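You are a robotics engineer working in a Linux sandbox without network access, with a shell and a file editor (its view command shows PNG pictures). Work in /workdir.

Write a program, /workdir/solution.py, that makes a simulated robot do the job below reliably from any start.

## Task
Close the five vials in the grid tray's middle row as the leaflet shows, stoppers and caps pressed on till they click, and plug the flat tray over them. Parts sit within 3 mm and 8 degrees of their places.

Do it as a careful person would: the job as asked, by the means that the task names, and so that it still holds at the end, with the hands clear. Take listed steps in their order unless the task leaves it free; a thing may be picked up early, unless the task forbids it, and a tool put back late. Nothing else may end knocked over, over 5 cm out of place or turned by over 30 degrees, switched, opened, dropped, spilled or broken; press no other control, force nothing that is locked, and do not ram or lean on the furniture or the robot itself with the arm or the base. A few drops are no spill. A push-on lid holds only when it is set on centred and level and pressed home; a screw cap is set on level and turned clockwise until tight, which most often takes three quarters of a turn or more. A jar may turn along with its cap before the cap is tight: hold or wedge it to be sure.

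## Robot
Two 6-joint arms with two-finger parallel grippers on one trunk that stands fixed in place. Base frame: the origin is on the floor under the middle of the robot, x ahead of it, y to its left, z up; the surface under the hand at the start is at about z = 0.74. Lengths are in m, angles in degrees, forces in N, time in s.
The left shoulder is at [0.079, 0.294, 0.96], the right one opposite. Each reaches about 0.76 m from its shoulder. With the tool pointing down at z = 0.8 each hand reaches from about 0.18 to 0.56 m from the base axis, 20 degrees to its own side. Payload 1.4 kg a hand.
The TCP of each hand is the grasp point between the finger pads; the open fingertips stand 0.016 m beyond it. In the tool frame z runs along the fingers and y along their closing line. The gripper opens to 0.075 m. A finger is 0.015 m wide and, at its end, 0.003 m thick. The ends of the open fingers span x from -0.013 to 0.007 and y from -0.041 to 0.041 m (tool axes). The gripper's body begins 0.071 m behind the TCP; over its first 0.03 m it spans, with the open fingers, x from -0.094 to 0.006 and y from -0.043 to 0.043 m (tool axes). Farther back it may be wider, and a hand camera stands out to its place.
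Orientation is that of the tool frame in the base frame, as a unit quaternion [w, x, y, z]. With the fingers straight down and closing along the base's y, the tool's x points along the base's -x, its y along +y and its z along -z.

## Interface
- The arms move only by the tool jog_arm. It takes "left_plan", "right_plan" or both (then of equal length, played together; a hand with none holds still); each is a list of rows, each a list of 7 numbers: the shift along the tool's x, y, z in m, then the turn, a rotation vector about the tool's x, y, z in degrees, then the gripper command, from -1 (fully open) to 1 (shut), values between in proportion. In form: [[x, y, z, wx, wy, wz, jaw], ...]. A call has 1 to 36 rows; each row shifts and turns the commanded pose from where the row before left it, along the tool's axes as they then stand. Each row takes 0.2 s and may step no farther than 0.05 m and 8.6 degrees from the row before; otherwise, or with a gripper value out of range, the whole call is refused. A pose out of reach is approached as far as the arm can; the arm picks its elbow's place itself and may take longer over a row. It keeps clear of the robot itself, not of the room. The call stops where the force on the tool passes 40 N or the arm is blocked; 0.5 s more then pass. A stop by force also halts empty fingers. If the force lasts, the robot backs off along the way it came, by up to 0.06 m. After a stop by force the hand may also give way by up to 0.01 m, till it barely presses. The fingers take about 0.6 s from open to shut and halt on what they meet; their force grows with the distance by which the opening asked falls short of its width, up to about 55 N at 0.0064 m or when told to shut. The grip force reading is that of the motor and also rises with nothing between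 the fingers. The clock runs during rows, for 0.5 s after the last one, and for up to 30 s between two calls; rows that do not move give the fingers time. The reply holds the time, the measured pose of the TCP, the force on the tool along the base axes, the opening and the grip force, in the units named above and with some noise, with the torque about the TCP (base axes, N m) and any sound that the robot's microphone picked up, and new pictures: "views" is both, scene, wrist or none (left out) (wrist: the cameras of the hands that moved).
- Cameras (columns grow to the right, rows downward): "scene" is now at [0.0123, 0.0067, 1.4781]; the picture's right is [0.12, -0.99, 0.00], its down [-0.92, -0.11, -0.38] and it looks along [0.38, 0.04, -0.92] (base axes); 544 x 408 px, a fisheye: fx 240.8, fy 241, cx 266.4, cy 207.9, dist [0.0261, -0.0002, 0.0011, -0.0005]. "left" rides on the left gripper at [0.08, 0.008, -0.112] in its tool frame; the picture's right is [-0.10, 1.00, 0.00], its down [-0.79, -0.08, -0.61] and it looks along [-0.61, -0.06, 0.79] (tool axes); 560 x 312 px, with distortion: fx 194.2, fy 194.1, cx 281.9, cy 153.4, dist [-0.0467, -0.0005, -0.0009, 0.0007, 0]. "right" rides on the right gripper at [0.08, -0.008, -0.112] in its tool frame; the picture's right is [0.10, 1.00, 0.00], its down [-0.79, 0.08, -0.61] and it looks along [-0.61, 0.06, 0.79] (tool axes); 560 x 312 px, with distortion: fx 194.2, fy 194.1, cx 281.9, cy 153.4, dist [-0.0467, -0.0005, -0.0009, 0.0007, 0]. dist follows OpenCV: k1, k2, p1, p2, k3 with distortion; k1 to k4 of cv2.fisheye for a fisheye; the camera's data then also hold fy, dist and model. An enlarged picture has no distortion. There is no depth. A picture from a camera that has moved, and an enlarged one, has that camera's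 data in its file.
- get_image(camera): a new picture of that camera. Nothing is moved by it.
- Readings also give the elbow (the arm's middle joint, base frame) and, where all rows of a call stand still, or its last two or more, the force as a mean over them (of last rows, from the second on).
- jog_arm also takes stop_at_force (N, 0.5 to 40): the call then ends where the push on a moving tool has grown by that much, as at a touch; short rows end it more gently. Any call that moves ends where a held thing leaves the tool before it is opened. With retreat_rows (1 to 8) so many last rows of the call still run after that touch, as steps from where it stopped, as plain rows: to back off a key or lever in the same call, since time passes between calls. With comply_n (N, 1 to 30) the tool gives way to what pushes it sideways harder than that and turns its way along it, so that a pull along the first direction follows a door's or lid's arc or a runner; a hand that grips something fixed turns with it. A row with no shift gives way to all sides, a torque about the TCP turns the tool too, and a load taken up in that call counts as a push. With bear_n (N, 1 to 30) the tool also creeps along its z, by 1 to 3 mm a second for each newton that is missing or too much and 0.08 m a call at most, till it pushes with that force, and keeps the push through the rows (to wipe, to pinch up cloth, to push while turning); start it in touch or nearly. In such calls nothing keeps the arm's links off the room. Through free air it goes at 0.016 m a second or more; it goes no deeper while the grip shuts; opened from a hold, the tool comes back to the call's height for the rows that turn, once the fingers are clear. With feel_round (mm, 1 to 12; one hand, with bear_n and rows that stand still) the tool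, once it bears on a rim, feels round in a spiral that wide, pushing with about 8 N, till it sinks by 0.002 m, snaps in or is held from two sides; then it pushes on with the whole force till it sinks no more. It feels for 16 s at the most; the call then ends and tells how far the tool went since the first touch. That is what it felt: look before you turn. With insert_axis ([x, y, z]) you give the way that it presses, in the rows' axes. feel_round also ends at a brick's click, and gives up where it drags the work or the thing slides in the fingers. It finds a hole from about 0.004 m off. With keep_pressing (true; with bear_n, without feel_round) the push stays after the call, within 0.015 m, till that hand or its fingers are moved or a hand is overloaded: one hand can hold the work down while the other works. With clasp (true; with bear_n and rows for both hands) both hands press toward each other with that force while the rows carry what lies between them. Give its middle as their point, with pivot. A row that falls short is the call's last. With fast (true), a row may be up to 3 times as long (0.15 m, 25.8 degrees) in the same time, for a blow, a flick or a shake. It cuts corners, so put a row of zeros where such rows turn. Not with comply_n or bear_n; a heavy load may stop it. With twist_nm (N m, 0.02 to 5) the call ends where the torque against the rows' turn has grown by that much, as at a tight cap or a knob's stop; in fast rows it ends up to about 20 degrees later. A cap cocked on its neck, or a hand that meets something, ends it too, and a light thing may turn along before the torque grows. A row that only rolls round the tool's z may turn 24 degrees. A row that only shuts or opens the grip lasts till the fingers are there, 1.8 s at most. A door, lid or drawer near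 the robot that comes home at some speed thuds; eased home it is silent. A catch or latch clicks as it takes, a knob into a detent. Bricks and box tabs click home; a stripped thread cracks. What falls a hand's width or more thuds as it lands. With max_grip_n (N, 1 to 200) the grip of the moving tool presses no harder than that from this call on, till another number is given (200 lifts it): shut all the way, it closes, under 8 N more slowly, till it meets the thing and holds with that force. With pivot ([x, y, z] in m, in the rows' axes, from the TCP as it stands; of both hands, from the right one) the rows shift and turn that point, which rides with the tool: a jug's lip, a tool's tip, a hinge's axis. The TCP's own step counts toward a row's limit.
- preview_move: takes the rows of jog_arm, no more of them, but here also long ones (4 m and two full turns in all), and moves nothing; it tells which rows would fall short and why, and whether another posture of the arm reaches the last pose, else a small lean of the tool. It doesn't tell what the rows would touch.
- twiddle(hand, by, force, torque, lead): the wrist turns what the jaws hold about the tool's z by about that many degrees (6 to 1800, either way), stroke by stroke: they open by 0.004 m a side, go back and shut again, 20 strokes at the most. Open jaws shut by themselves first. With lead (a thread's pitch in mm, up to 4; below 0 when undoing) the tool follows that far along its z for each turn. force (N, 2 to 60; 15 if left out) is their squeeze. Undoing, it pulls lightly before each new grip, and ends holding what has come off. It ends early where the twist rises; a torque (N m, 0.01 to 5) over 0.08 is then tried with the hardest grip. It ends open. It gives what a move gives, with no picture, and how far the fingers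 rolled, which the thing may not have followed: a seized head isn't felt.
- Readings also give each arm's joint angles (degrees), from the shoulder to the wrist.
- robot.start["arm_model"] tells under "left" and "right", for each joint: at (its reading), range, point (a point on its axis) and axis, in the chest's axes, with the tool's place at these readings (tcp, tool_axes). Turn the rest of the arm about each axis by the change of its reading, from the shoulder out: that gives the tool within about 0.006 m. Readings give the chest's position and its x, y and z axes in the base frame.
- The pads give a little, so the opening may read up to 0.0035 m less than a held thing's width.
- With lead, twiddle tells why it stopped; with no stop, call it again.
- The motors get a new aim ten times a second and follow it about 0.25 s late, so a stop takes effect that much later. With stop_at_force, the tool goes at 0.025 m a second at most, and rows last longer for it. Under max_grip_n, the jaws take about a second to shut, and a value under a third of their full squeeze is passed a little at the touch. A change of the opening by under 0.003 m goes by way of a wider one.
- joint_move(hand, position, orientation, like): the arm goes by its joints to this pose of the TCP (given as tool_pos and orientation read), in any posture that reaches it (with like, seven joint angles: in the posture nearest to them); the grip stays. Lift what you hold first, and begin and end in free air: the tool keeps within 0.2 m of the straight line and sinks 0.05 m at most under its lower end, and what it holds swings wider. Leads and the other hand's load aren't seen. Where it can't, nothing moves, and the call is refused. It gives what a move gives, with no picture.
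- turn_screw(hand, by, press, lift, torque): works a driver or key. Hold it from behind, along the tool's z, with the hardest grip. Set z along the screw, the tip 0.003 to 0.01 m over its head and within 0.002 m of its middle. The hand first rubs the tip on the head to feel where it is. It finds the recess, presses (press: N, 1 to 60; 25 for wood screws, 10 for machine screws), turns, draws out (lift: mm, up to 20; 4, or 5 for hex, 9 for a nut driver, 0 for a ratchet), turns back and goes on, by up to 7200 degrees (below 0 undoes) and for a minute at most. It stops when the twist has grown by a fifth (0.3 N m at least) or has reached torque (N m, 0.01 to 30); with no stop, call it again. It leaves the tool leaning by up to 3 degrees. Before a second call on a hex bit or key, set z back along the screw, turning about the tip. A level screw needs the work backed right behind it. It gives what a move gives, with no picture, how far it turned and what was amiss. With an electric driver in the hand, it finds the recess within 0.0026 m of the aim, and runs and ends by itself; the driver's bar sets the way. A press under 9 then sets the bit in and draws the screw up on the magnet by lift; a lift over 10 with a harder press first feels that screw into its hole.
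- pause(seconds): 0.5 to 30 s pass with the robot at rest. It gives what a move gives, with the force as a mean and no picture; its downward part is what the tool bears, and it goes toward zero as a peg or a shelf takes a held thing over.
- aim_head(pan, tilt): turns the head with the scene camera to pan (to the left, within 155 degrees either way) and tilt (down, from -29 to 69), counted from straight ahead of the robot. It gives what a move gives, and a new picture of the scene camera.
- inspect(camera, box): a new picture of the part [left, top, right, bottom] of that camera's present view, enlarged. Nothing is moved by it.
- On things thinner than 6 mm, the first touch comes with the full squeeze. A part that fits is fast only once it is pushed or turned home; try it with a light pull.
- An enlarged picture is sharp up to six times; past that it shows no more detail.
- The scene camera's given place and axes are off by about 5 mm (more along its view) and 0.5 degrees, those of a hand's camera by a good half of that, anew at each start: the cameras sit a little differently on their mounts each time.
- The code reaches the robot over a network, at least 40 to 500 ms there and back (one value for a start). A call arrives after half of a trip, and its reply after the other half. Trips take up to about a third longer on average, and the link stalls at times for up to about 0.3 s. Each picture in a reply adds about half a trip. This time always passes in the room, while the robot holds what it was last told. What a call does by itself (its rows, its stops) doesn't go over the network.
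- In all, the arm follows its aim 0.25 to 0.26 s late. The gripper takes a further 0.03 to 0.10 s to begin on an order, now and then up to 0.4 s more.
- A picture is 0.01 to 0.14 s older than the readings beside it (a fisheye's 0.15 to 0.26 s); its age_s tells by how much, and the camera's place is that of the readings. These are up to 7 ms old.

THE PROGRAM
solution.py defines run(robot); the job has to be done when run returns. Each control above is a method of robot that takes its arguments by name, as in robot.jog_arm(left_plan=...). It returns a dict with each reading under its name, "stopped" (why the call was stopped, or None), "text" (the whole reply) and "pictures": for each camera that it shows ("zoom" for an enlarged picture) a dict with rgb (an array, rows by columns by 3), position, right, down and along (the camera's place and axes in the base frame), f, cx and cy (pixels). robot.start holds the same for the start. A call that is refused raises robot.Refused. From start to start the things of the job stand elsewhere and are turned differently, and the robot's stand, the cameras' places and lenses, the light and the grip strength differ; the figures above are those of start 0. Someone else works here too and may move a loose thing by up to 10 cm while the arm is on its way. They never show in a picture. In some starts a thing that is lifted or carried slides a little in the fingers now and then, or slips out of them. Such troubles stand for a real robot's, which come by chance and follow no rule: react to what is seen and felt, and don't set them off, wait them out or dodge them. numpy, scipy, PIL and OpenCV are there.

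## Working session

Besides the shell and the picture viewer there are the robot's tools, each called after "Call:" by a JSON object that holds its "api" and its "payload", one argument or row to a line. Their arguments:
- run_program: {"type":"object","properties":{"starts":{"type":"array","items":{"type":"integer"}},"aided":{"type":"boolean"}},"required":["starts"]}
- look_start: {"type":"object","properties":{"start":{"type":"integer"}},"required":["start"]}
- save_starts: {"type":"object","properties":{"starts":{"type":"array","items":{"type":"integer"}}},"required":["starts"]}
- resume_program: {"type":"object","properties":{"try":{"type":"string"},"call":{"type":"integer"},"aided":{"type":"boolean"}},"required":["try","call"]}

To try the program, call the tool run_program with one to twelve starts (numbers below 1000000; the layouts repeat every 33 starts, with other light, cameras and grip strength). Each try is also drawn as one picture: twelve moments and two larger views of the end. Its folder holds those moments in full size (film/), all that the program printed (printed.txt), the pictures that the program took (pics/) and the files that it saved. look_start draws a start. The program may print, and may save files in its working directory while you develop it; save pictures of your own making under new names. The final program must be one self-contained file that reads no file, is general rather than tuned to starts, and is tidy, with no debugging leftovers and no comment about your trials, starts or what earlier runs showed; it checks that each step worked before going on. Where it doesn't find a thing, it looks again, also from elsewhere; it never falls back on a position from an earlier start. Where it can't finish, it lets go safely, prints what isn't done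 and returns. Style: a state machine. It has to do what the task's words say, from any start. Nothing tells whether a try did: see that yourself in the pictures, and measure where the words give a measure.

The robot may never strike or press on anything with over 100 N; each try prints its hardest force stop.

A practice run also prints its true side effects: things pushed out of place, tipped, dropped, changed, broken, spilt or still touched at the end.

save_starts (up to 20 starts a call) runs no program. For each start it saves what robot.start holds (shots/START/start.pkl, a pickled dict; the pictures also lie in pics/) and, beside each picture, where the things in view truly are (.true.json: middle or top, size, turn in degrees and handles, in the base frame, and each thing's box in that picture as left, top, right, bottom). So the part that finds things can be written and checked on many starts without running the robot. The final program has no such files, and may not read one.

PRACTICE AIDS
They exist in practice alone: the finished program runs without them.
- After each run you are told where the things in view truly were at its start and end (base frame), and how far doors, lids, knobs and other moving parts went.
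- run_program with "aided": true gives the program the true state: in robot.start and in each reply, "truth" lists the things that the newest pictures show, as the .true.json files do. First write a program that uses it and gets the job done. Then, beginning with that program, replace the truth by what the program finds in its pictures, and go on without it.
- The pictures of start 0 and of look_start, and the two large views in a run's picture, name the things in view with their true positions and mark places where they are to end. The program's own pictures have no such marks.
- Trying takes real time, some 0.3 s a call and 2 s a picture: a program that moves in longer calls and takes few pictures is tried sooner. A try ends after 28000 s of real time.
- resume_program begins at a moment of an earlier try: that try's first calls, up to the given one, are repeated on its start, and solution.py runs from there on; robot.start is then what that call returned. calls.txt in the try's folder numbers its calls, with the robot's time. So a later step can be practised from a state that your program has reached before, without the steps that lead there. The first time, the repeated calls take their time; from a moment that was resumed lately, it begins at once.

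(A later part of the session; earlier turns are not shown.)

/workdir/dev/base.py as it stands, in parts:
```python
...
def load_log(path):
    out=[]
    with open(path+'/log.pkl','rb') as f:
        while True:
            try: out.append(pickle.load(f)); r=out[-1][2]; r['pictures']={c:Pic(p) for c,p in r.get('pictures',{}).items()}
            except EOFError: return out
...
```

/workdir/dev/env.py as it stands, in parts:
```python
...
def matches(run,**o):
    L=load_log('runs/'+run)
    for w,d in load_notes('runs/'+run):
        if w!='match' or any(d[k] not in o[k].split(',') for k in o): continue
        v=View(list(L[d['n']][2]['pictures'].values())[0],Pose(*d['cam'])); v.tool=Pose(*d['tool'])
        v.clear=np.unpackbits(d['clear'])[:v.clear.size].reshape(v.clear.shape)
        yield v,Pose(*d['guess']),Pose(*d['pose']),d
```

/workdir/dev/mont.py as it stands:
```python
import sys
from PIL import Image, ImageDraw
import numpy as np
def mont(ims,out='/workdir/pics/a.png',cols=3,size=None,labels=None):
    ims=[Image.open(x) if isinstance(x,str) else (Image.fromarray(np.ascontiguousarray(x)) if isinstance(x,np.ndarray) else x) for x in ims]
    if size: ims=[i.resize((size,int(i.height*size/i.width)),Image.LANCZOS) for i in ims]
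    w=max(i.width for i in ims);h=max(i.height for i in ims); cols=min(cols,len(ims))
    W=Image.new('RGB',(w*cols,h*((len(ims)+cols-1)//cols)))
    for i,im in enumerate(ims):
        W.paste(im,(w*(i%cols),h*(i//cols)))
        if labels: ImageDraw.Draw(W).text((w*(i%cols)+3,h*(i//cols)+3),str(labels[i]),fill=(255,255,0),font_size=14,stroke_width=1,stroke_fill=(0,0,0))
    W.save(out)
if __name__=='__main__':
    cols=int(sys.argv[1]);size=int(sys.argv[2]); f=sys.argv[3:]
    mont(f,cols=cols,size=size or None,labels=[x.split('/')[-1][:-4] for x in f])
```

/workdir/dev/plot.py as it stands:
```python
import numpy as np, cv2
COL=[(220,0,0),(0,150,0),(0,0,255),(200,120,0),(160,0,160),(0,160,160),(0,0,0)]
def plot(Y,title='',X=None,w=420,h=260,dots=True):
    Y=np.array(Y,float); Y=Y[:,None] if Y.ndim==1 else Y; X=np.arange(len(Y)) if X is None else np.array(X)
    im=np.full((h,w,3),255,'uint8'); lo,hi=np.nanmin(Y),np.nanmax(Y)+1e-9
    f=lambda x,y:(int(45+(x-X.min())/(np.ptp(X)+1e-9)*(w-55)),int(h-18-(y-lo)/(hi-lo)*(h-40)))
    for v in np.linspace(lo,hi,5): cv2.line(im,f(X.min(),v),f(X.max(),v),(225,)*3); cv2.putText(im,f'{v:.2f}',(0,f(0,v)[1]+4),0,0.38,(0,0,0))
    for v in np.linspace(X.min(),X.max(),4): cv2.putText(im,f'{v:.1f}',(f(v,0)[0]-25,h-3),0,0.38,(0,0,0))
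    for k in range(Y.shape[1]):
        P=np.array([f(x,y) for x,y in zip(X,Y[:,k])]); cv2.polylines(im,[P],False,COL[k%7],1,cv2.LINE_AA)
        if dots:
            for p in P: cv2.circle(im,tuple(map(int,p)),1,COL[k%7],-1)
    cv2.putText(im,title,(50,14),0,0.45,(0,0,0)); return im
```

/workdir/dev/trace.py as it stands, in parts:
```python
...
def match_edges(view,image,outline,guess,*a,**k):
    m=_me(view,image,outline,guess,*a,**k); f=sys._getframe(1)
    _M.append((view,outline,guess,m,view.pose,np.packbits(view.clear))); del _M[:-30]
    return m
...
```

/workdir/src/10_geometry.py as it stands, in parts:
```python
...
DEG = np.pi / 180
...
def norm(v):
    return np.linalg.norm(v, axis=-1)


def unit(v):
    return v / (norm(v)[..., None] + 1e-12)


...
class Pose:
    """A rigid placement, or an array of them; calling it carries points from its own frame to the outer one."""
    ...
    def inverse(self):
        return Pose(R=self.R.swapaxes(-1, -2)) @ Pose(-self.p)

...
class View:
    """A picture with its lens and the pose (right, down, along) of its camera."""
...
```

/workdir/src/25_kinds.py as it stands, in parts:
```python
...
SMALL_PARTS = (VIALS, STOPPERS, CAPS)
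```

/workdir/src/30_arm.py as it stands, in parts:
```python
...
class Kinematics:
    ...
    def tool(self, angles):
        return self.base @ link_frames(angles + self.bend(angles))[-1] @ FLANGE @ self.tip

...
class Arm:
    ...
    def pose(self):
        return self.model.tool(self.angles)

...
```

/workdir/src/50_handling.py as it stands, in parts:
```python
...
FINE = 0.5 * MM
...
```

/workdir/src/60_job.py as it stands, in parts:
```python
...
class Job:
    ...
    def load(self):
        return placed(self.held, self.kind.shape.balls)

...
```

```bash
cd /workdir && cat src/30_arm.py && cat src/20_models.py
```

```text
# ---------------------------------------------------------------- arms

SHOULDER, UPPER_ARM, FOREARM, WRIST = 0.02 * X, 0.264 * Z, 0.245 * X + 0.06 * Z, 0.074 * X
LINKS = ((Z, SHOULDER), (Y, UPPER_ARM), (Y, FOREARM), (Y, WRIST), (Z, 0 * X), (X, 0 * X))
FLANGE = spun(Y, np.pi / 2) @ Pose([0.044, 0, 0.1663])
LOWEST_ANGLES = np.array([-135, -12, -60, -83, -72, -112]) * DEG
HIGHEST_ANGLES = np.array([135, 110, 62, 83, 72, 112]) * DEG
STIFFNESS = np.array([80, 100, 100, 10, 10, 10])
NO_LOAD = np.zeros((0, 4))


def link_frames(angles):
    """The frames at the ends of an arm's links, from its base."""
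    steps = (spun(axis, angle) @ Pose(link) for (axis, link), angle in zip(LINKS, np.moveaxis(angles, -1, 0)))
    return list(itertools.accumulate(steps, Pose.__matmul__))


def joint_angles(tool):
    """The angles, elbow up, for a tool pose given from the arm's base; out of reach the arm comes out straight."""
    wrist = tool @ FLANGE.inverse
    swing = bearing(wrist.p)
    wrist = spun(Z, -swing) @ wrist
    R = wrist.R
    pitch, roll = np.arctan2(-R[..., 2, 0], R[..., 0, 0]), np.arctan2(-R[..., 1, 2], R[..., 1, 1])
    span = wrist.p - SHOULDER - spun(Y, pitch)(WRIST)
    upper, fore = norm(UPPER_ARM), norm(FOREARM)
    bend = np.arccos(np.clip((norm(span) ** 2 - upper ** 2 - fore ** 2) / (2 * upper * fore), -1, 1))
    shoulder = np.arctan2(span[..., 0], span[..., 2]) - np.arctan2(fore * np.sin(bend), upper + fore * np.cos(bend))
    elbow = bend - np.arctan2(FOREARM[0], FOREARM[2])
    return np.stack([swing, shoulder, elbow, pitch - shoulder - elbow, np.arcsin(R[..., 1, 0].clip(-1, 1)), roll], -1)


def slack(angles):
    """How far the joints are from the nearest end of their ranges."""
    return np.minimum(angles - LOWEST_ANGLES, HIGHEST_ANGLES - angles).min(-1)


def rows_between(start, goal, jaw, pace):
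    shift, spin = goal.p - start.p, turn_of(start.R.T @ goal.R)
    count = int(np.ceil(max(1, norm(shift) / pace, norm(spin) / min(8 * DEG, 5 * pace))))
    return [[*map(float, shift @ start.R @ turn(spin * i / count) / count), *map(float, spin / count / DEG), jaw]
            for i in range(count)]


class Kinematics:
    """Where the tool truly is at the angles that the motors read.

    The errors are: the joints' zeros, their sag, a shift and turn at the tool, and those of the head camera's frame.
    """
    SPREAD = np.r_[np.array([1.2, 1.5, 1.5, 3, 2, 3, 0.6, 0.6, 0.6, 0.4, 0.5]) * DEG,
                   [0.7 * MM] * 3, [0.3 * DEG] * 3, 8 * MM, 8 * MM, 2 * MM, 0.4 * DEG]
    USUAL_SAG = np.array([0.4, 0.3, 0.6, 0.9, 0.5]) * DEG

    def __init__(self, base, errors=0 * SPREAD):
        self.errors = errors
        self.base = spun(Z, errors[20]) @ Pose(base) + errors[17:20]
        self.tip = Pose().stepped(errors[11:17])

    def bend(self, angles):
        _, upper, elbow, wrist, yaw, _ = np.moveaxis(angles, -1, 0)
        fore, pitch = np.cos(upper + elbow - 0.24), upper + elbow + wrist
        k = self.errors[6:11] + self.USUAL_SAG
        return self.errors[:6] + np.stack([0 * yaw, k[0] * np.sin(upper) + k[1] * fore, k[2] * fore,
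                                           k[3] * np.cos(pitch) * np.cos(yaw), -k[4] * np.sin(pitch) * np.sin(yaw),
                                           0 * yaw], -1)

    def tool(self, angles):
        return self.base @ link_frames(angles + self.bend(angles))[-1] @ FLANGE @ self.tip

    def solve(self, tool):
        bent = joint_angles(self.base.inverse @ tool @ self.tip.inverse)
        return bent - self.bend(bent - self.bend(bent))

    def balls(self, angles, hand):
        """The balls of a hand, and some for the forearm, at each row of angles."""
        _, elbow, wrist, _, _, last = link_frames(angles + self.bend(angles))
        forearm = self.base(np.linspace(wrist.p, elbow.p, 6, axis=1)[:, :3])
        return np.concatenate([placed(self.base @ last @ FLANGE @ self.tip, hand),
                               np.insert(forearm, 3, 42 * MM, axis=2)], 1)


class Arm:
    """One arm, moved in true poses: a model fitted to its camera's pictures corrects the readings."""

    def __init__(self, robot, side):
        self.robot, self.side = robot, side
        joints = np.array(robot.start["arm_model"][side]["point"]) + robot.start["chest position"]
        self.base = np.r_[joints[0, :2], joints[1, 2]]
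        self.model = Kinematics(self.base)
        self.sightings, self.calibrated, self.snapped = [], False, False
        self.take(robot.start)
        self.aim, self.asked_opening = self.read, self.opening
        self.lens = robot.start["pictures"][side]
        self.given_mount = self.mount = self.read.inverse @ View(self.lens).pose
        outward = np.sign(self.base[1])
        self.park = leaning(65 * DEG * outward, 10 * DEG) + self.base + [0.1, 0.25 * outward, 0.04]

    def take(self, reply):
        w, x, y, z = reply[self.side + "_orientation"]
        self.read = Pose(reply[self.side + "_tool_pos"], Rotation.from_quat([x, y, z, w]).as_matrix())
        self.opening = reply[self.side + "_gripper_width"]
        self.force = np.array(reply.get(self.side + "_mean force", reply[self.side + "_ft_force"]))
        for sound in re.findall("snap|click|pop", str(reply.get("heard"))):
            self.snapped = sound != "pop"
        self.reply = reply

    @property
    def angles(self):
        return joint_angles(self.read + -self.base)

    @property
    def pose(self):
        return self.model.tool(self.angles)

    def reading(self, angles):
        return link_frames(angles)[-1] @ FLANGE + self.base

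    def angles_for(self, tool):
        angles = self.model.solve(tool)
        if slack(angles) < -5 * DEG:
            raise Trouble(f"the {self.side} arm cannot reach that far")
        return angles

    def learn(self, landmark, seen):
        """Refits the model, given where a landmark is and where it now seems to be."""
        self.sightings.append((self.angles, self.pose.inverse @ seen))
        angles, from_tool = zip(*self.sightings)
        angles, from_tool = np.array(angles), Pose.stack(from_tool)
        weight = np.r_[[1 / MM] * 3, [4 / DEG] * 3]

        def misses(errors):
            return ((Kinematics(self.base, errors).tool(angles) @ from_tool).step_to(landmark) * weight).ravel()

        errors = self.model.errors
        for scale in (5.0, 1.2):
            errors = robust_fit(misses, errors, Kinematics.SPREAD * scale, scale)
        if norm(misses(errors).reshape(-1, 6)[:, :3]).max() > 10 or norm(errors[17:19]) > 30 * MM:
            raise Trouble(f"the {self.side} hand's views of the grid tray do not agree")
        self.model = Kinematics(self.base, errors)

    def drive(self, legs, rest=0, **options):
        """Takes the commanded pose through pairs of an aim and a pace, and then stands still for `rest` rows."""
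        jaw, rows = float(np.clip(1 - 2 * self.asked_opening / FULLY_OPEN, -1, 1)), []
        for aim, pace in legs:
            rows += rows_between(self.aim, aim, jaw, pace)
            self.aim = aim
        rows += [[0, 0, 0, 0, 0, 0, jaw]] * rest
        for first in range(0, len(rows), 36):
            self.take(self.robot.jog_arm(**{self.side + "_plan": rows[first:first + 36]}, **options))
            if self.reply["stopped"] or "out of reach" in self.reply["text"]:
                self.aim = self.read
                raise Trouble(f"the {self.side} arm stopped short ({self.reply['stopped'] or 'out of reach'})")

    def follow(self, route, rest=0):
        """Moves through free air along pairs of joint angles and a pace."""
        self.drive([(self.reading(angles), pace) for angles, pace in route], rest)
        self.aim = self.aim.stepped(0.3 * self.aim.step_to(self.read))

    def nudge(self, step, pace=6 * MM, rest=1):
        """Adds a shift, or a shift and a turn, to the commanded pose."""
        self.drive([(self.aim.stepped(np.r_[step, np.zeros(6 - len(step))]), pace)], rest)

    def step_at(self, point, shift, spin):
        """The step of the tool that shifts a point of it, and turns it about that point."""
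        return np.r_[shift - np.cross(spin, self.pose.R @ point), spin]

    def slide(self, goal, pace=8 * MM, rest=1):
        """Moves straight to a pose near by."""
        self.nudge(self.read.step_to(self.reading(self.angles_for(goal))), pace, rest)

    def settle(self, goal, within, point=np.zeros(3), tries=6, turn_within=1.2 * DEG):
        """Corrects for the joints' friction till a point of the tool is where it would be at `goal`."""
        for _ in range(tries):
            miss, spin = goal(point) - self.pose(point), self.pose.step_to(goal)[3:]
            if norm(miss / within) < 1 and norm(spin) < turn_within:
                return
            self.nudge(self.step_at(point, 0.7 * miss, 0.5 * spin))

    def give(self, point, force):
        """The step of the commanded pose by which the soft joints press a point of the tool with that force."""
        moved = self.reading(self.angles + 1e-5 * np.eye(6))
        torques = (moved(point) - self.read(point)) @ force / 1e-5
        return torques / STIFFNESS @ self.read.step_to(moved) / 1e-5

    def relax(self, rest=0):
        self.drive([(self.read, 12 * MM)], rest)

    def grip(self, opening, force=200):
        self.asked_opening = min(opening, FULLY_OPEN)
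        self.drive([], 3, max_grip_n=force)

    def body(self, tool, opening, load=NO_LOAD):
        """The hand, its load and the forearm, as a thing in the other arm's way."""
        balls = self.model.balls(self.model.solve(tool[None]), np.r_[hand_balls(opening) + [0, 0, 0, 6 * MM], load])
        return Thing(Cloud(balls[0]), Pose())

    def hide_in(self, view):
        for *centre, radius in self.model.balls(self.angles[None], hand_balls(self.opening))[0]:
            view.mask(centre + circle(12) @ view.pose.R.T * (radius + 10 * MM))

    def as_view(self, picture):
        view = View(picture)
        self.read = view.pose @ self.given_mount.inverse
        view.tool = self.pose
        view.pose = view.tool @ self.mount
        for slab in finger_slabs(self.opening, 0.8 * MM):
            view.mask(view.tool(slab))
        return view

    def look(self):
        return self.as_view(self.robot.get_image(camera=self.side)["pictures"][self.side])

    def enlarge(self, point, radius):
        box = View(self.lens, self.pose @ self.mount).box_around(point, radius)
        return self.robot.inspect(camera=self.side, box=box)["pictures"]["zoom"]

    def look_at(self, point, radius):
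        return self.as_view(self.enlarge(point, radius))

    def find_mount(self):
        """Finds where the camera sits from a picture of the open fingertips."""
        view = View(self.enlarge(self.pose(Z * 8 * MM), 32 * MM), self.given_mount)
        match = best_of(match_edges(view, darkness(view.rgb), fingertips_outline, Pose(shift * MM * X),
                                    [0.02] * 3 + [0.5 * DEG] * 3, (6 * MM, 3 * MM, MM, 0, 0), 0.12) for shift in (0, 4, -4))
        if match.share > 0.6:
            self.mount = match.pose.inverse @ self.given_mount
        return match.share > 0.6


# ---------------------------------------------------------------- shapes

STOPPER = Shape(Block((5.5, 0), (6.1, 0.7), (6.1, 8.9)), Block((9.35, 8.9), (9.35, 12.2), (8.75, 12.8)))
CAP = Shape(Block((12.6, 0), (12.6, 12.6), (11.6, 13.7)))
VIAL = Shape(Block((11, 0), (12.4, 1.5), (12.4, 32), (11.5, 35.5), (8, 40)), Block((8, 40), (8, 44)),
             Block((9.5, 44), (10, 44.5), (10, 47.3), (9.3, 48)), pace=MM)
VIAL_LIP = Shape(VIAL.blocks[-1])
CLOSED_VIAL = Shape(Block((13, 0), (13, 40)))
CLOSED_ROW = Shape(Block((14, 0), (14, 40), half=(88, 0)))
POWDER = Shape(Block((10.4, 1.5), (11.2, 2.5), (11.2, 13.2)), pace=MM)

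POSTS = [Shape(Block((2.2, 0), (2.8, 0.6), (2.8, 10.3), at=(x, 0)), Block((6, 10.3), (6, 52.4), at=(x, 0)), pace=2 * MM)
         for x in (-122, 122)]
SLAB = Block((4.6, 52.3), (8.1, 53.8), (9.6, 57.3), (9.6, 65.7), (8.6, 68), (6.3, 69), half=(127.2, 17.5))
COVER = Shape(SLAB, *POSTS[0].blocks, *POSTS[1].blocks, pace=3 * MM)
HOLLOW = Shape(Block((4, 66.2), (4, 66.4), half=(126, 16.6)), pace=4 * MM)
PIN_LENGTH = 10.3 * MM

STAND = Shape(Block((0.5, 0), (0.5, 2), half=(90, 40)),
              *(Block((0.5, 2), (0.5, 57), half=(3.5, 34.5), at=(x, 0)) for x in (-75.5, 75.5)), pace=4 * MM)
COVER_ON_STAND = Pose(4.7 * MM * Z)
LEAFLET = Shape(Block((1, 0), (1, 305), half=(1, 213)), pace=8 * MM)
LEAFLET_LEAN = spun(Y, 30.5 * DEG)
TRUNK = Shape(Block((20, 0), (20, 1020), half=(115, 340)), Block((20, 1020), (20, 1600), half=(90, 120)))

TRAY = Shape(Block((8, -28), (8, 0), half=(129, 56)))
TRAY_HALF = np.array([137, 64]) * MM
TRAY_TOP = TABLE + 28 * MM
HOLE_PITCH = 44 * MM
HOLE_RADIUS = 13 * MM
HOLES = np.array([[i * HOLE_PITCH, j * 38 * MM, 0] for j in (0, -1, 1) for i in range(-2, 3)])
SOCKETS = np.array([[-122, 0, 0], [122, 0, 0]]) * MM


def cover_outline(eye):
    """The silhouette, and the darker posts where they stand before the slab."""
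    parts = [COVER.outline(eye)]
    for points, normals in (post.outline(eye) for post in POSTS if eye[2] < SLAB.centre[2]):
        before = SLAB.beside(points, eye) < 0
        parts.append((points[before], -normals[before]))
    return joined(parts)


def hollow_cover_outline(eye):
    """The silhouette and, from above, the edge of the hollow."""
    return joined([shape.outline(eye) for shape in (COVER, HOLLOW) if shape is COVER or eye[2] > COVER.height + 20 * MM])


def straight_edge(a, b, count):
    return np.linspace(a, b, count + 2)[1:-1]


def across_sight(points, tangents, outward, eye):
    """Normals of edges that are square to the line of sight, on the side of `outward`."""
    normals = unit(np.cross(points - eye, tangents))
    return normals * np.sign((normals * outward).sum(-1))[:, None]


def tray_outline(eye):
    """Edges of the grid tray's top face; the normals point from white to dark."""
    out = np.tile(circle(16), (len(HOLES), 1))
    bore = np.repeat(HOLES, 16, 0) + out * HOLE_RADIUS
    chamfer_seen = ((eye - bore) * (Z - out)).sum(1) > 0
    points, normals = [bore + np.where(chamfer_seen[:, None], -Z, out) * MM], [-out]
    for axis, side in itertools.product((0, 1), (-1, 1)):
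        normal, along = np.eye(3)[axis] * side, np.eye(3)[1 - axis] * (TRAY_HALF[1 - axis] - 8 * MM)
        middle = normal * (TRAY_HALF[axis] - 0.3 * MM) - Z * 0.3 * MM
        points.append(straight_edge(middle - along, middle + along, 12 + 14 * axis))
        normals.append(np.tile(normal, (len(points[-1]), 1)))
    points, normals = np.concatenate(points), np.concatenate(normals)
    return points, across_sight(points, np.cross(Z, normals), normals, eye)


# ---------------------------------------------------------------- the hand, in the tool's frame

FULLY_OPEN = 75 * MM
FINGER_PLAY = 14 * MM
FINGER_TIP = 16 * MM
FINGER_FLAT = 6.5 * MM
FINGER_EDGE = np.array([[-21.6, 0, -4], [-9.4, 0, 11], [-4.5, 0, 16],
                        [6.3, 1.2, 16], [6.3, 2.8, 16], [6.5, 4.2, 7], [6.5, 6.2, -4]]) * MM


def finger_flare(back):
    """The x of a finger's flared edge, `back` behind its tip."""
    return np.interp(back, np.array([0, 36, 62, 90]) * MM, np.array([-4.5, -35, -82, -94]) * MM)


def finger_thickness(back):
    return np.interp(back, np.array([0, 33, 66, 90]) * MM, np.array([2.8, 9, 30, 30]) * MM)


def finger_section(opening, side, back, margin=0.0, count=2):
    return np.stack(combinations(np.linspace(finger_flare(back) - margin, FINGER_FLAT + margin, count),
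                                 side * (opening / 2 + np.array([-margin, finger_thickness(back) + margin])),
                                 [FINGER_TIP - back]), -1)


def finger_slabs(opening, margin):
    """Corners of the convex pieces of both fingers."""
    backs = np.array([0, 33, 48, 62, 88]) * MM - margin
    return [np.concatenate([finger_section(opening, side, back, margin) for back in pair])
            for side in (-1, 1) for pair in zip(backs, backs[1:])]


def fingertips_outline(eye):
    parts = []
    for side in (-1, 1):
        corners, out = (FINGER_EDGE + Y * FULLY_OPEN / 2) * [1, side, 1], Y * side
        for first, count, outward in ((0, 20, -out), (1, 12, -out), (3, 6, Z), (4, 14, out), (5, 14, out)):
            a, b = corners[first:first + 2]
            points = straight_edge(a, b, count)
            parts.append((points, across_sight(points, b - a, outward, eye)))
    return joined(parts)


def hand_balls(opening):
    """Balls that stand for the hand; they grow toward the wrist, whose place is less sure."""
    fingers = [finger_section(opening, side, back * MM, count=2 + back // 20)
               for side in (-1, 1) for back in (0, 7, 14, 22, 32, 42, 52, 64, 86)]
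    body = np.stack(combinations(np.linspace(-94, 6, 4), np.linspace(-48, 48, 4), [-71, -101]), -1) * MM
    motors = [[-44, 0, z, 36] for z in (-120, -150, -180)]
    camera = [[x, 0, -122, 12] for x in (10, 30, 50, 70)] + [[88, y, -122, 16] for y in (-8, 8)]
    balls = np.r_[np.pad(np.concatenate(fingers + [body]), ((0, 0), (0, 1))), np.array(motors + camera) * MM]
    balls[:, 3] += MM + 0.025 * norm(balls[:, :3] - Z * FINGER_TIP)
    return balls


def pad_point(pitch, depth):
    """The middle of a leaning pad's level section, `depth` above its lowest corner."""
    pad = np.concatenate([finger_section(0, 0, back, count=60) for back in np.arange(0, 30, 0.25) * MM])
    height = leaning(0, pitch)(pad)[:, 2]
    return pad[abs(height - height.min() - depth) < 0.2 * MM].mean(0)
```

```bash
cd /workdir && cat dev/trace.py; export OMP_NUM_THREADS=1 OPENBLAS_NUM_THREADS=1; nproc; ls runs | tr '\n' ' '; df -h /workdir | tail -1
```

```text
import time as _t
_J=[None]; _R=[None]; _C={}; _T=[]
def _truth(name,near):
    r=_R[0].last_truth or []
    c=[t for t in r if t['name'].endswith(name)]
    return min(c,key=lambda t:norm(np.array(t['centre'])-near),default=None)
_me=match_edges; _M=[]
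def match_edges(view,image,outline,guess,*a,**k):
    m=_me(view,image,outline,guess,*a,**k); f=sys._getframe(1)
    _M.append((view,outline,guess,m,view.pose,np.packbits(view.clear))); del _M[:-30]
    return m
def _sight(name):
    f=globals()[name]
    def g(*a,**k):
        _M.clear(); who=sys._getframe(1); r=None
        while who.f_code.co_name.upper() not in State.__members__ and who.f_back: who=who.f_back
        try: r=f(*a,**k); return r
        finally:
            if _M:
                view,outline,guess,m,cam,clear=max(_M,key=lambda e:e[3].merit); _M.clear()
                guess=next(x for x in a if isinstance(x,Pose)); guess=a[0].pose@guess if name=='sight_held' else guess; d=guess.step_to(m.pose); t=''
                if name=='sight_cover' and (t:=_truth('cover tray',guess.p)): t=(m.pose(COVER.centre)-t['centre'])*1e3,t.get('tilt'),'%.1f'%wrap(bearing(m.pose.R[:,0])/DEG-t['yaw'],180)
                print(f'    #{_R[0].n} {name.split("_")[1]}',d[:3]*1e3,d[3:]/DEG,'tilt %.1f'%(m.pose.tilt/DEG),round(m.share,2),m.count,*(t or ()))
                tool=view.tool or Pose(); eye=m.pose.inverse(cam.p)
                _R[0].note('match',dict(n=_R[0].n,cam=(cam.p,cam.R),tool=(tool.p,tool.R),guess=(guess.p,guess.R),pose=(m.pose.p,m.pose.R),share=m.share,who=who.f_code.co_name,fn=name,kind=_J[0].kind.name,pts=m.pose(drawn(view,outline,m.pose)[0]),clear=clear,tray=_J[0].tray and (_J[0].tray.p,_J[0].tray.R)))
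    globals()[name]=g
for _n in ('sight_tray','sight_resting','sight_held','sight_seated','sight_cover','follow_tray'): _sight(_n)
def _wrap(name):
    f=getattr(Job,name)
    def g(self,*a,**k):
        print(f'#{_R[0].n} t={max(x.reply["t"] for x in self.arms):.0f} {name.upper()} {self.kind.name} {self.stacks}',flush=True)
        if name in ('survey','choose','pick','hand_over','align','recover','carry','set_down','press'): _save(self,f'job_{_R[0].n}_{name}.pkl')
        _C[name]=_C.get(name,0)+1
        try: r=f(self,*a,**k)
        except Exception as t:
            _T.append(f'#{_R[0].n} {name}: {t!r}'[:110].replace('Trouble',''))
            if not isinstance(t,Trouble): import traceback; traceback.print_exc(file=sys.stdout)
            raise
        if name in ('choose','hand_over') and self.plan.arm:
            p=self.plan; print('   plan',p.arm.side,'seat',p.place,'cost %.1f'%p.cost,'part',p.part.p*1e3,'tilt %.0f'%(p.part.tilt/DEG),'slant %.0f'%(180-p.grip.poses.tilt/DEG),p.grip.poses.p*1e3,(p.arm.model.solve(p.part@p.grip.poses)/DEG).round(),(p.arm.model.solve(p.target@p.grip.poses)/DEG).round())
        if name=='survey': print('   seen',[len(self.scene.loose(k)) for k in (*SMALL_PARTS,COVERS)],'tray',self.scene.tray.p*1e3,'%.1f'%(bearing(self.scene.tray.R[:,0])/DEG))
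        if name=='calibrate': A=[x for x in self.arms if x.calibrated][-1]; print('   errors',A.model.errors[:11]/DEG,A.model.errors[17:20]*1e3,'mount',(A.mount.p-A.given_mount.p)*1e3)
        return r
    setattr(Job,name,g)
for _s in State:
    if _s is not State.DONE: _wrap(_s.name.lower())
_learn=Arm.learn
def _l(self,p,q):
    before=norm(q.p-p.p); f=self.pose.inverse@q; _learn(self,p,q); print('   learn %.1f %.1f'%(before*1e3,norm((self.pose@f).p-p.p)*1e3))
Arm.learn=_l
_lower=lower
def lower(arm,goal,point,*a,**k):
    target=goal(point)
    n=arm.drive; out=[]; R0=arm.pose; F=spun(Z,bearing(target-arm.pose(arm.mount.p))).R
    def nn(legs,*a,**k):
        tag='W' if len(legs)>1 else 'P' if norm(arm.aim.step_to(legs[0][0])[3:5])>1e-6 else ''
        n(legs,*a,**k); d=(arm.pose(point)-target)@F*1e3; out.append(tag+'(%.1f %.1f %.1f|%.0f%s)'%(*d,arm.force[2],' '+arm.reply['heard'] if 'heard' in arm.reply else ''))
    arm.drive=nn
    try: return _lower(arm,goal,point,*a,**k)
    finally: del arm.drive; print('    lower',*out,'turn %.1f'%(norm(R0.step_to(arm.pose)[3:])/DEG),'w %.1f'%(arm.opening*1e3))
_SING={n:v for n,v in list(globals().items()) if isinstance(v,(Kind,Shape))}
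def _save(job,path):
    import gzip
    class P(pickle.Pickler):
        def persistent_id(s,o):
            if o is _R[0]: return 'robot'
            if isinstance(o,TableMap): return ('map',{k:(v.astype('uint8') if k=='rgb' else v) for k,v in o.__dict__.items() if k in ('size','focal','centre','model','dist','pose','top','tool')})
            if isinstance(o,(Kind,Shape)): return next((n for n,v in _SING.items() if v is o),None)
            if isinstance(o,type) and globals().get(o.__name__) is o: return o.__name__
    with gzip.open(path,'wb',1) as f: P(f).dump(job)
def _load(path):
    import gzip
    class U(pickle.Unpickler):
        def persistent_load(s,i):
            if isinstance(i,tuple): m=TableMap.__new__(TableMap); m.__dict__.update(i[1]); return m
            return _R[0] if i=='robot' else globals()[i]
    with gzip.open(path,'rb') as f: return U(f).load()
def setup(job): return State.SURVEY
RESUME=None
def run(robot):
    _R[0]=robot=Rec(robot)
    if RESUME:
        import glob; run_,n,name=RESUME; _J[0]=_load(f'/workdir/runs/{run_}/job_{n}_{name}.pkl'); setup(_J[0]); st=State[name.upper()]
    else: _J[0]=Job(robot); st=setup(_J[0])
    _J[0].run(st); print(' '*3000+'\nEND',_J[0].stacks,_J[0].covered,{k:v for k,v in _C.items() if k in ('pick','hand_over','insert','press','set_down')},*_T[:8],sep='; ')
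1
002_start1 003_start1 004_start0 004_start3 005_start0 005_start1 005_start10 005_start14 005_start16 005_start2 005_start3 005_start4 005_start5 005_start7 005_start8 005_start9 006_start5 007_start1 007_start4 007_start5 007_start7 008_start7 009_start1 010_start4 011_start4 012_start4 013_start4 014_start7 015_start16 016_start2 016_start4 017_start0 017_start1 017_start10 017_start14 017_start16 017_start3 017_start5 017_start7 018_start0 018_start1 018_start10 018_start14 018_start16 018_start3 018_start5 018_start7 019_start1 019_start10 019_start14 019_start16 019_start3 019_start5 019_start7 020_start0 020_start1 020_start11 020_start13 020_start19 020_start6 021_start13 022_start0 022_start1 022_start16 022_start3 022_start6 022_start9 023_start0 023_start10 023_start3 023_start8 023_start9 024_start11 024_start12 024_start13 024_start15 024_start17 024_start18 024_start19 024_start6 024_start8 024_start9 /dev/vda        252G  8.3G   73G  11% /
```

```bash
cd /workdir && export OMP_NUM_THREADS=1 OPENBLAS_NUM_THREADS=1 && cat > dev/t33.py <<'EOF'
"""t33.py KIND RUNS: caches, per carry, the resting views and the held views with truth -> /tmp/carry_KIND.pkl"""
from env import *
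import pickle
def carries(run,K):
    L=load_log('runs/'+run); M=[m for m in matches(run,kind=K.name)]; C=[]; rest=[]
    for (v,g,p,d),nx in zip(M,M[1:]):
        pic=dict(list(L[d['n']][2]['pictures'].values())[0])
        e=dict(run=run,pic=pic,d=d,true=None,tilt=None)
        if d['fn']=='sight_resting': rest=(rest+[e])[-2:]
        if d['fn']!='sight_held': continue
        if d['who']=='pick': C.append(list(rest))
        T=(L[d['n']][2].get('truth') or [])+(L[nx[3]['n']][2].get('truth') or [])
        tr=[t for t in T if 'grid tray' in t['name']]; c=p(K.shape.centre)
        t=min([t for t in T if t['name'].endswith(K.name)],key=lambda t:norm(t['centre']-c),default=None)
        if nx[3]['fn']=='sight_tray' and tr and t and d['who']!='pick': e['true']=t['centre']-(np.array(tr[0]['centre'])+Z*.014)+nx[2].p; e['tray']=(nx[2].p,nx[2].R); e['truetray']=tr[0]; e['t']=t
        e['tilt']=t and t.get('tilt',0)
        C[-1].append(e)
    return C
for K in SMALL_PARTS:
    C=[c for run in sys.argv[1:] for c in carries(run,K)]
    pickle.dump(C,open(f'/tmp/carry_{K.name}.pkl','wb')); print(K.name,len(C),flush=True)
EOF
time python3 dev/t33.py $(ls runs | grep 024_)
```

```text
vial 52
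stopper 49
cap 40
real	0m13.145s
user	0m10.973s
sys	0m1.525s
```

```bash
cd /workdir && export OMP_NUM_THREADS=1 OPENBLAS_NUM_THREADS=1 && cat > dev/t34.py <<'EOF'
"""t34.py KIND: refit held sightings with other priors"""
from env import *
import pickle
K={k.name:k for k in SMALL_PARTS}[sys.argv[1]]
C=pickle.load(open(f'/tmp/carry_{K.name}.pkl','rb'))
def view(e):
    d=e['d']; v=View(e['pic'],Pose(*d['cam'])); v.tool=Pose(*d['tool']); v.clear=np.unpackbits(d['clear'])[:v.clear.size].reshape(v.clear.shape); return v
def fit(v,held,depth,start=None):
    middle=v.tool@Pose(held(K.shape.centre)); along=unit(middle.p-v.pose.p); across=unit(np.cross(along,v.tool.R[:,0]))
    m=match_edges(v,K.feature(v.rgb),K.outline,v.tool@held,[.01,.002,depth,.005,.3,.005],(1.4*FINE,FINE,.6*FINE),K.contrast,np.c_[np.cross(across,along),across,along],start,centre=K.shape.centre)
    return m.pose,along
if __name__=='__main__':
  for c in C:
    H=[e for e in c if e['d']['fn']=='sight_held']; h0=Pose(*H[0]['d']['tool']).inverse@Pose(*H[0]['d']['guess'])
    o=[]
    for e in H[1:]:
        if e['true'] is None or e['d']['who']=='insert': continue
        v=view(e); p=Pose(*e['d']['pose']); pf,al=fit(v,h0,.05,p)
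        o.append([((q(K.shape.centre)-e['true'])@al*1e3) for q in (p,v.tool@h0,pf)]+[p.tilt/DEG,e['tilt']])
    o=np.array(o)
    if len(o): print(c[0]['run'][9:],H[0]['d']['n'],'tries',sum(e['d']['who']=='insert' for e in H),'slant %.0f'%(180-h0.inverse.tilt/DEG),'logged',o[[0,min(2,len(o)-1),-1],0],'grasp',o[[0,-1],1],'size %.1f+-%.1f'%(o[:,2].mean(),o[:,2].std()),'tilt',o[min(2,len(o)-1),3:])
EOF
python3 dev/t34.py stopper
```

```text
Traceback (most recent call last):
  File "/workdir/dev/t34.py", line 18, in <module>
    v=view(e); p=Pose(*e['d']['pose']); pf,al=fit(v,h0,.05,p)
                                              ~~~^^^^^^^^^^^^
  File "/workdir/dev/t34.py", line 10, in fit
    m=match_edges(v,K.feature(v.rgb),K.outline,v.tool@held,[.01,.002,depth,.005,.3,.005],(1.4*FINE,FINE,.6*FINE),K.contrast,np.c_[np.cross(across,along),across,along],start,centre=K.shape.centre)
  File "/workdir/src/10_geometry.py", line 323, in match_edges
    keep = view.shows(pixels)
  File "/workdir/src/10_geometry.py", line 181, in shows
    return self.clear[at[..., 1], at[..., 0]] > 0
           ~~~~~~~~~~^^^^^^^^^^^^^^^^^^^^^^^^
IndexError: too many indices for array: array is 1-dimensional, but 2 were indexed
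```

```bash
cd /workdir && sed -n '/^class Rec/,$p' dev/base.py | head -70
```

```text
class Rec:
    """records every call and reply"""
    def __init__(s,robot):
        s.r=robot; s.start=robot.start; s.Refused=robot.Refused; s.f=open('log.pkl','wb'); s.g=open('notes.pkl','wb'); pickle.dump(('start',{},robot.start),s.f); s.n=0; s.last_truth=None
    def note(s,what,d): pickle.dump((what,d),s.g); s.g.flush()
    def __getattr__(s,n):
        def f(**k):
            t=time.time(); s.n+=1; r=getattr(s.r,n)(**k); r['wall']=time.time()-t
            if r.get('truth'): s.last_truth=r['truth']
            if r.get('heard') and r['heard']!='snap' or r.get('stopped'): print(f'    #{s.n} !!',r.get('heard'),r.get('stopped'))
            q=dict(r); q['pictures']={c:{**p,'rgb':cv2.imencode('.jpg',np.ascontiguousarray(p['rgb']),[cv2.IMWRITE_JPEG_QUALITY,98,cv2.IMWRITE_JPEG_SAMPLING_FACTOR,cv2.IMWRITE_JPEG_SAMPLING_FACTOR_444])[1]} for c,p in r.get('pictures',{}).items()}
            pickle.dump((n,k,q),s.f); s.f.flush(); return r
        return f
class Pic(dict):
    def __getitem__(s,k):
        v=dict.__getitem__(s,k)
        return cv2.imdecode(v,1) if k=='rgb' and v.ndim<3 else v
def load_notes(path):
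    out=[]
    with open(path+'/notes.pkl','rb') as f:
        while True:
            try: out.append(pickle.load(f))
            except EOFError: return out
def load_log(path):
    out=[]
    with open(path+'/log.pkl','rb') as f:
        while True:
            try: out.append(pickle.load(f)); r=out[-1][2]; r['pictures']={c:Pic(p) for c,p in r.get('pictures',{}).items()}
            except EOFError: return out
def zoom_box(c,P,radius):
    """box of camera c whose enlargement is a square window about P"""
    A=np.array([c['right'],c['down'],c['along']]); d=A@(np.array(P)-c['position']); m=d[:2]/d[2]; h=radius/d[2]
    return window_box(c,m,h)
def window_box(c,m,h):
    A=np.array([c['right'],c['down'],c['along']])
    want=np.r_[m-h,m+h]; px=lambda x,y: project(c,c['position']+np.array([x,y,1])@A)
    box=np.array([px(m[0]-h,m[1])[0],px(m[0],m[1]-h)[1],px(m[0]+h,m[1])[0],px(m[0],m[1]+h)[1]])
    for _ in range(8):
        d=ray(c,box[[[0,1],[2,1],[0,3],[2,3]]])@A.T; d=d[:,:2]/d[:,2:]
        box+=0.5*c['f']*(want-np.r_[d.min(0),d.max(0)])/(1+(m@m if c['model']=='fisheye' else 0))
    H,W=c['rgb'].shape[:2]
    return [int(round(v)) for v in np.clip(box,0,[W,H,W,H])]
class Hand:
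    def __init__(s,robot,h):
        s.r=robot;s.h=h;s.last=robot.start;s.jaw=-1 if robot.start[h+'_gripper_width']>0.07 else 1; s.sync()
    def pose(s,r=None):
        r=r or s.last; return np.array(r[s.h+'_tool_pos']),quat_R(r[s.h+'_orientation'])
    def sync(s): s.p,s.R=s.pose()
    def go(s,p,R=None,jaw=None,step=0.03,turn=6,hold=0,n=None,**k):
        p=np.array(p,float); R=s.R if R is None else R; s.jaw=s.jaw if jaw is None else jaw
        rows=rows_between(s.p,s.R,p,R,s.jaw,step,turn,n)+[[0,0,0,0,0,0,s.jaw]]*hold
        for i in range(0,len(rows),36):
            s.last=s.r.jog_arm(**{s.h+'_plan':rows[i:i+36]},**{'views':'none',**k})
        s.p,s.R=p,R; return s.last
    def show(s,tag=''):
        p,R=s.pose(); r=s.last
        print(tag,'t',r['t'],'cmd',np.round(s.p*1e3,1),'err',np.round((p-s.p)*1e3,1),np.round(np.degrees(R_rv(R@s.R.T)),1),'F',r[s.h+'_ft_force'],'w',r[s.h+'_gripper_width'],r['stopped'] or '')
```

```bash
cd /workdir && export OMP_NUM_THREADS=1 OPENBLAS_NUM_THREADS=1 && sed -i "s/View(e\['pic'\],/View(Pic(e['pic']),/; s/^import pickle/import pickle; from base import Pic/" dev/t34.py && python3 dev/t34.py stopper
```

```text
11 335 tries 1 slant 25 logged [3.1 3.2 3.2] grasp [3.3 3.3] size 1.7+-0.1 tilt [0.1 1. ]
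11 393 tries 1 slant 30 logged [1.1 1.6 1.6] grasp [1.3 1.5] size 0.8+-0.2 tilt [0.2 0. ]
11 452 tries 4 slant 30 logged [1.4 2.  2. ] grasp [1.1 1.2] size 1.0+-0.3 tilt [0.7 0. ]
11 566 tries 1 slant 35 logged [2.4 1.7 1.7] grasp [1.4 0.3] size 0.6+-0.6 tilt [0.5 0. ]
11 635 tries 1 slant 41 logged [1.7 2.1 2.1] grasp [1.  0.9] size 1.3+-0.1 tilt [0.3 0. ]
12 348 tries 1 slant 35 logged [1.  1.1 1.1] grasp [0.9 0.9] size 0.9+-0.2 tilt [0.5 1. ]
12 412 tries 1 slant 40 logged [ 0.3 -0.9 -0.9] grasp [-0. -1.] size -0.0+-0.5 tilt [0.4 1. ]
12 470 tries 2 slant 35 logged [0.5 0.2 0.6] grasp [0.9 0.9] size 0.2+-0.3 tilt [0.4 1. ]
12 555 tries 1 slant 43 logged [ 0.2 -0.2 -0.2] grasp [ 0.4 -0.1] size -0.4+-0.2 tilt [0.5 1. ]
12 627 tries 1 slant 35 logged [-0.5 -0.3 -0.3] grasp [-0.7 -0.4] size -0.7+-0.1 tilt [0.6 1. ]
13 329 tries 1 slant 25 logged [0.5 0.5 0.5] grasp [-0.5 -0.8] size -0.2+-0.1 tilt [0.5 1. ]
13 392 tries 6 slant 30 logged [0.1 1.3 5. ] grasp [-0.5 -0.2] size 0.3+-0.4 tilt [0. 1.]
13 575 tries 5 slant 30 logged [-0.3  1.4  4.3] grasp [-1.1 -0.4] size 0.3+-0.4 tilt [1. 3.]
13 728 tries 1 slant 30 logged [0.1 0.5 0.5] grasp [-0.7 -1.1] size -0.2+-0.2 tilt [1. 1.]
13 790 tries 2 slant 25 logged [0.6 1.4 1.8] grasp [-0.2 -0.4] size 0.7+-0.2 tilt [0.7 2. ]
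15 345 tries 1 slant 30 logged [1.2 0.5 0.5] grasp [1.3 1.1] size 0.3+-0.2 tilt [0.2 0. ]
15 410 tries 1 slant 30 logged [1.  0.7 0.7] grasp [1.4 1.3] size 0.5+-0.2 tilt [0.3 1. ]
15 471 tries 1 slant 30 logged [0.8 0.3 0.3] grasp [0.8 0.7] size 0.2+-0.1 tilt [0.2 1. ]
15 544 tries 1 slant 35 logged [-1.6 -1.2 -1.2] grasp [-0.7 -0.6] size -0.1+-0.2 tilt [0.7 2. ]
15 617 tries 1 slant 35 logged [-0.5 -1.  -1. ] grasp [-1.8 -2.8] size 0.1+-0.3 tilt [0.7 2. ]
17 338 tries 1 slant 30 logged [1.4 0.3 0.3] grasp [1.1 0.4] size 0.2+-0.4 tilt [0.5 2. ]
17 399 tries 1 slant 25 logged [0.4 0.4 0.4] grasp [1.  1.2] size -0.2+-0.2 tilt [0.5 1. ]
17 461 tries 1 slant 30 logged [-0.7  0.1  0.1] grasp [-0.4  0.4] size -0.4+-0.3 tilt [0.6 1. ]
17 520 tries 1 slant 30 logged [-0.5 -0.2 -0.2] grasp [0.  0.6] size -0.5+-0.3 tilt [0.8 1. ]
17 579 tries 1 slant 40 logged [1.7 1.3 1.3] grasp [1.4 0.9] size 0.4+-0.2 tilt [0.4 1. ]
18 330 tries 1 slant 25 logged [ 0.3 -0.3 -0.3] grasp [0.9 0.9] size -0.2+-0.2 tilt [0.3 1. ]
18 415 tries 2 slant 25 logged [1.  1.7 1.7] grasp [0.8 1.1] size 0.5+-0.2 tilt [0.6 0. ]
18 500 tries 1 slant 30 logged [-0.3 -0.2 -0.2] grasp [0.4 0.8] size -0.4+-0.2 tilt [0.4 1. ]
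18 559 tries 1 slant 35 logged [0.7 0.4 0.4] grasp [0.9 0.9] size 0.2+-0.5 tilt [0.4 1. ]
18 626 tries 1 slant 25 logged [1.9 1.5 1.5] grasp [2.  1.4] size 0.4+-0.4 tilt [1.2 1. ]
19 497 tries 1 slant 40 logged [1.1 1.  1. ] grasp [0.9 1.3] size 0.3+-0.1 tilt [0.3 1. ]
19 558 tries 3 slant 43 logged [1.8 2.  0.3] grasp [2.  1.2] size 0.8+-0.3 tilt [0.3 1. ]
19 667 tries 1 slant 35 logged [0.8 0.  0. ] grasp [1.1 0.6] size 0.1+-0.3 tilt [0.2 1. ]
19 738 tries 2 slant 40 logged [2.1 2.1 0.9] grasp [2.2 2.3] size 0.2+-0.3 tilt [1.3 1. ]
6 337 tries 1 slant 30 logged [0.2 0.8 0.8] grasp [-0.1  0.2] size 0.4+-0.3 tilt [0.4 1. ]
6 395 tries 4 slant 30 logged [0.4 1.5 1.9] grasp [0.1 0.7] size 0.1+-0.3 tilt [0.2 1. ]
6 532 tries 4 slant 31 logged [1.1 0.8 1.5] grasp [ 0.6 -0.1] size -0.3+-0.4 tilt [1. 1.]
6 650 tries 1 slant 40 logged [-0.  -0.6 -0.6] grasp [-0.  -0.7] size -0.3+-0.2 tilt [0.2 1. ]
6 720 tries 1 slant 48 logged [ 0.6 -0.3 -0.3] grasp [-0.1 -1.5] size -0.2+-0.7 tilt [0.4 0. ]
8 355 tries 1 slant 35 logged [ 0.1 -0.2 -0.2] grasp [-0.3 -0.7] size 0.3+-0.2 tilt [0.2 1. ]
8 415 tries 4 slant 35 logged [0.6 1.5 1.1] grasp [0.5 1.2] size 0.3+-0.3 tilt [0.4 1. ]
8 548 tries 1 slant 45 logged [-0.1  0.4  0.4] grasp [-0.   0.2] size 0.1+-0.3 tilt [0.2 0. ]
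8 612 tries 1 slant 40 logged [0.1 0.8 0.8] grasp [-0.5 -0. ] size 0.1+-0.3 tilt [0.3 1. ]
8 669 tries 1 slant 43 logged [0.4 0.4 0.4] grasp [ 0.2 -0. ] size -0.3+-0.2 tilt [0.2 1. ]
9 340 tries 1 slant 30 logged [1.4 0.8 0.8] grasp [0.9 0.4] size -0.2+-0.2 tilt [0.6 1. ]
9 403 tries 2 slant 30 logged [0.6 1.1 1.6] grasp [0.4 1.2] size 0.7+-0.2 tilt [0.3 1. ]
9 486 tries 1 slant 25 logged [0.1 1.  1. ] grasp [-0.2  0.7] size 0.1+-0.4 tilt [0.6 2. ]
9 568 tries 1 slant 25 logged [0.9 0.8 0.8] grasp [0.8 0.7] size 0.4+-0.2 tilt [0.7 0. ]
9 668 tries 1 slant 36 logged [0.8 1.5 1.5] grasp [0.9 1.6] size -0.3+-0.3 tilt [0.3 0. ]
```

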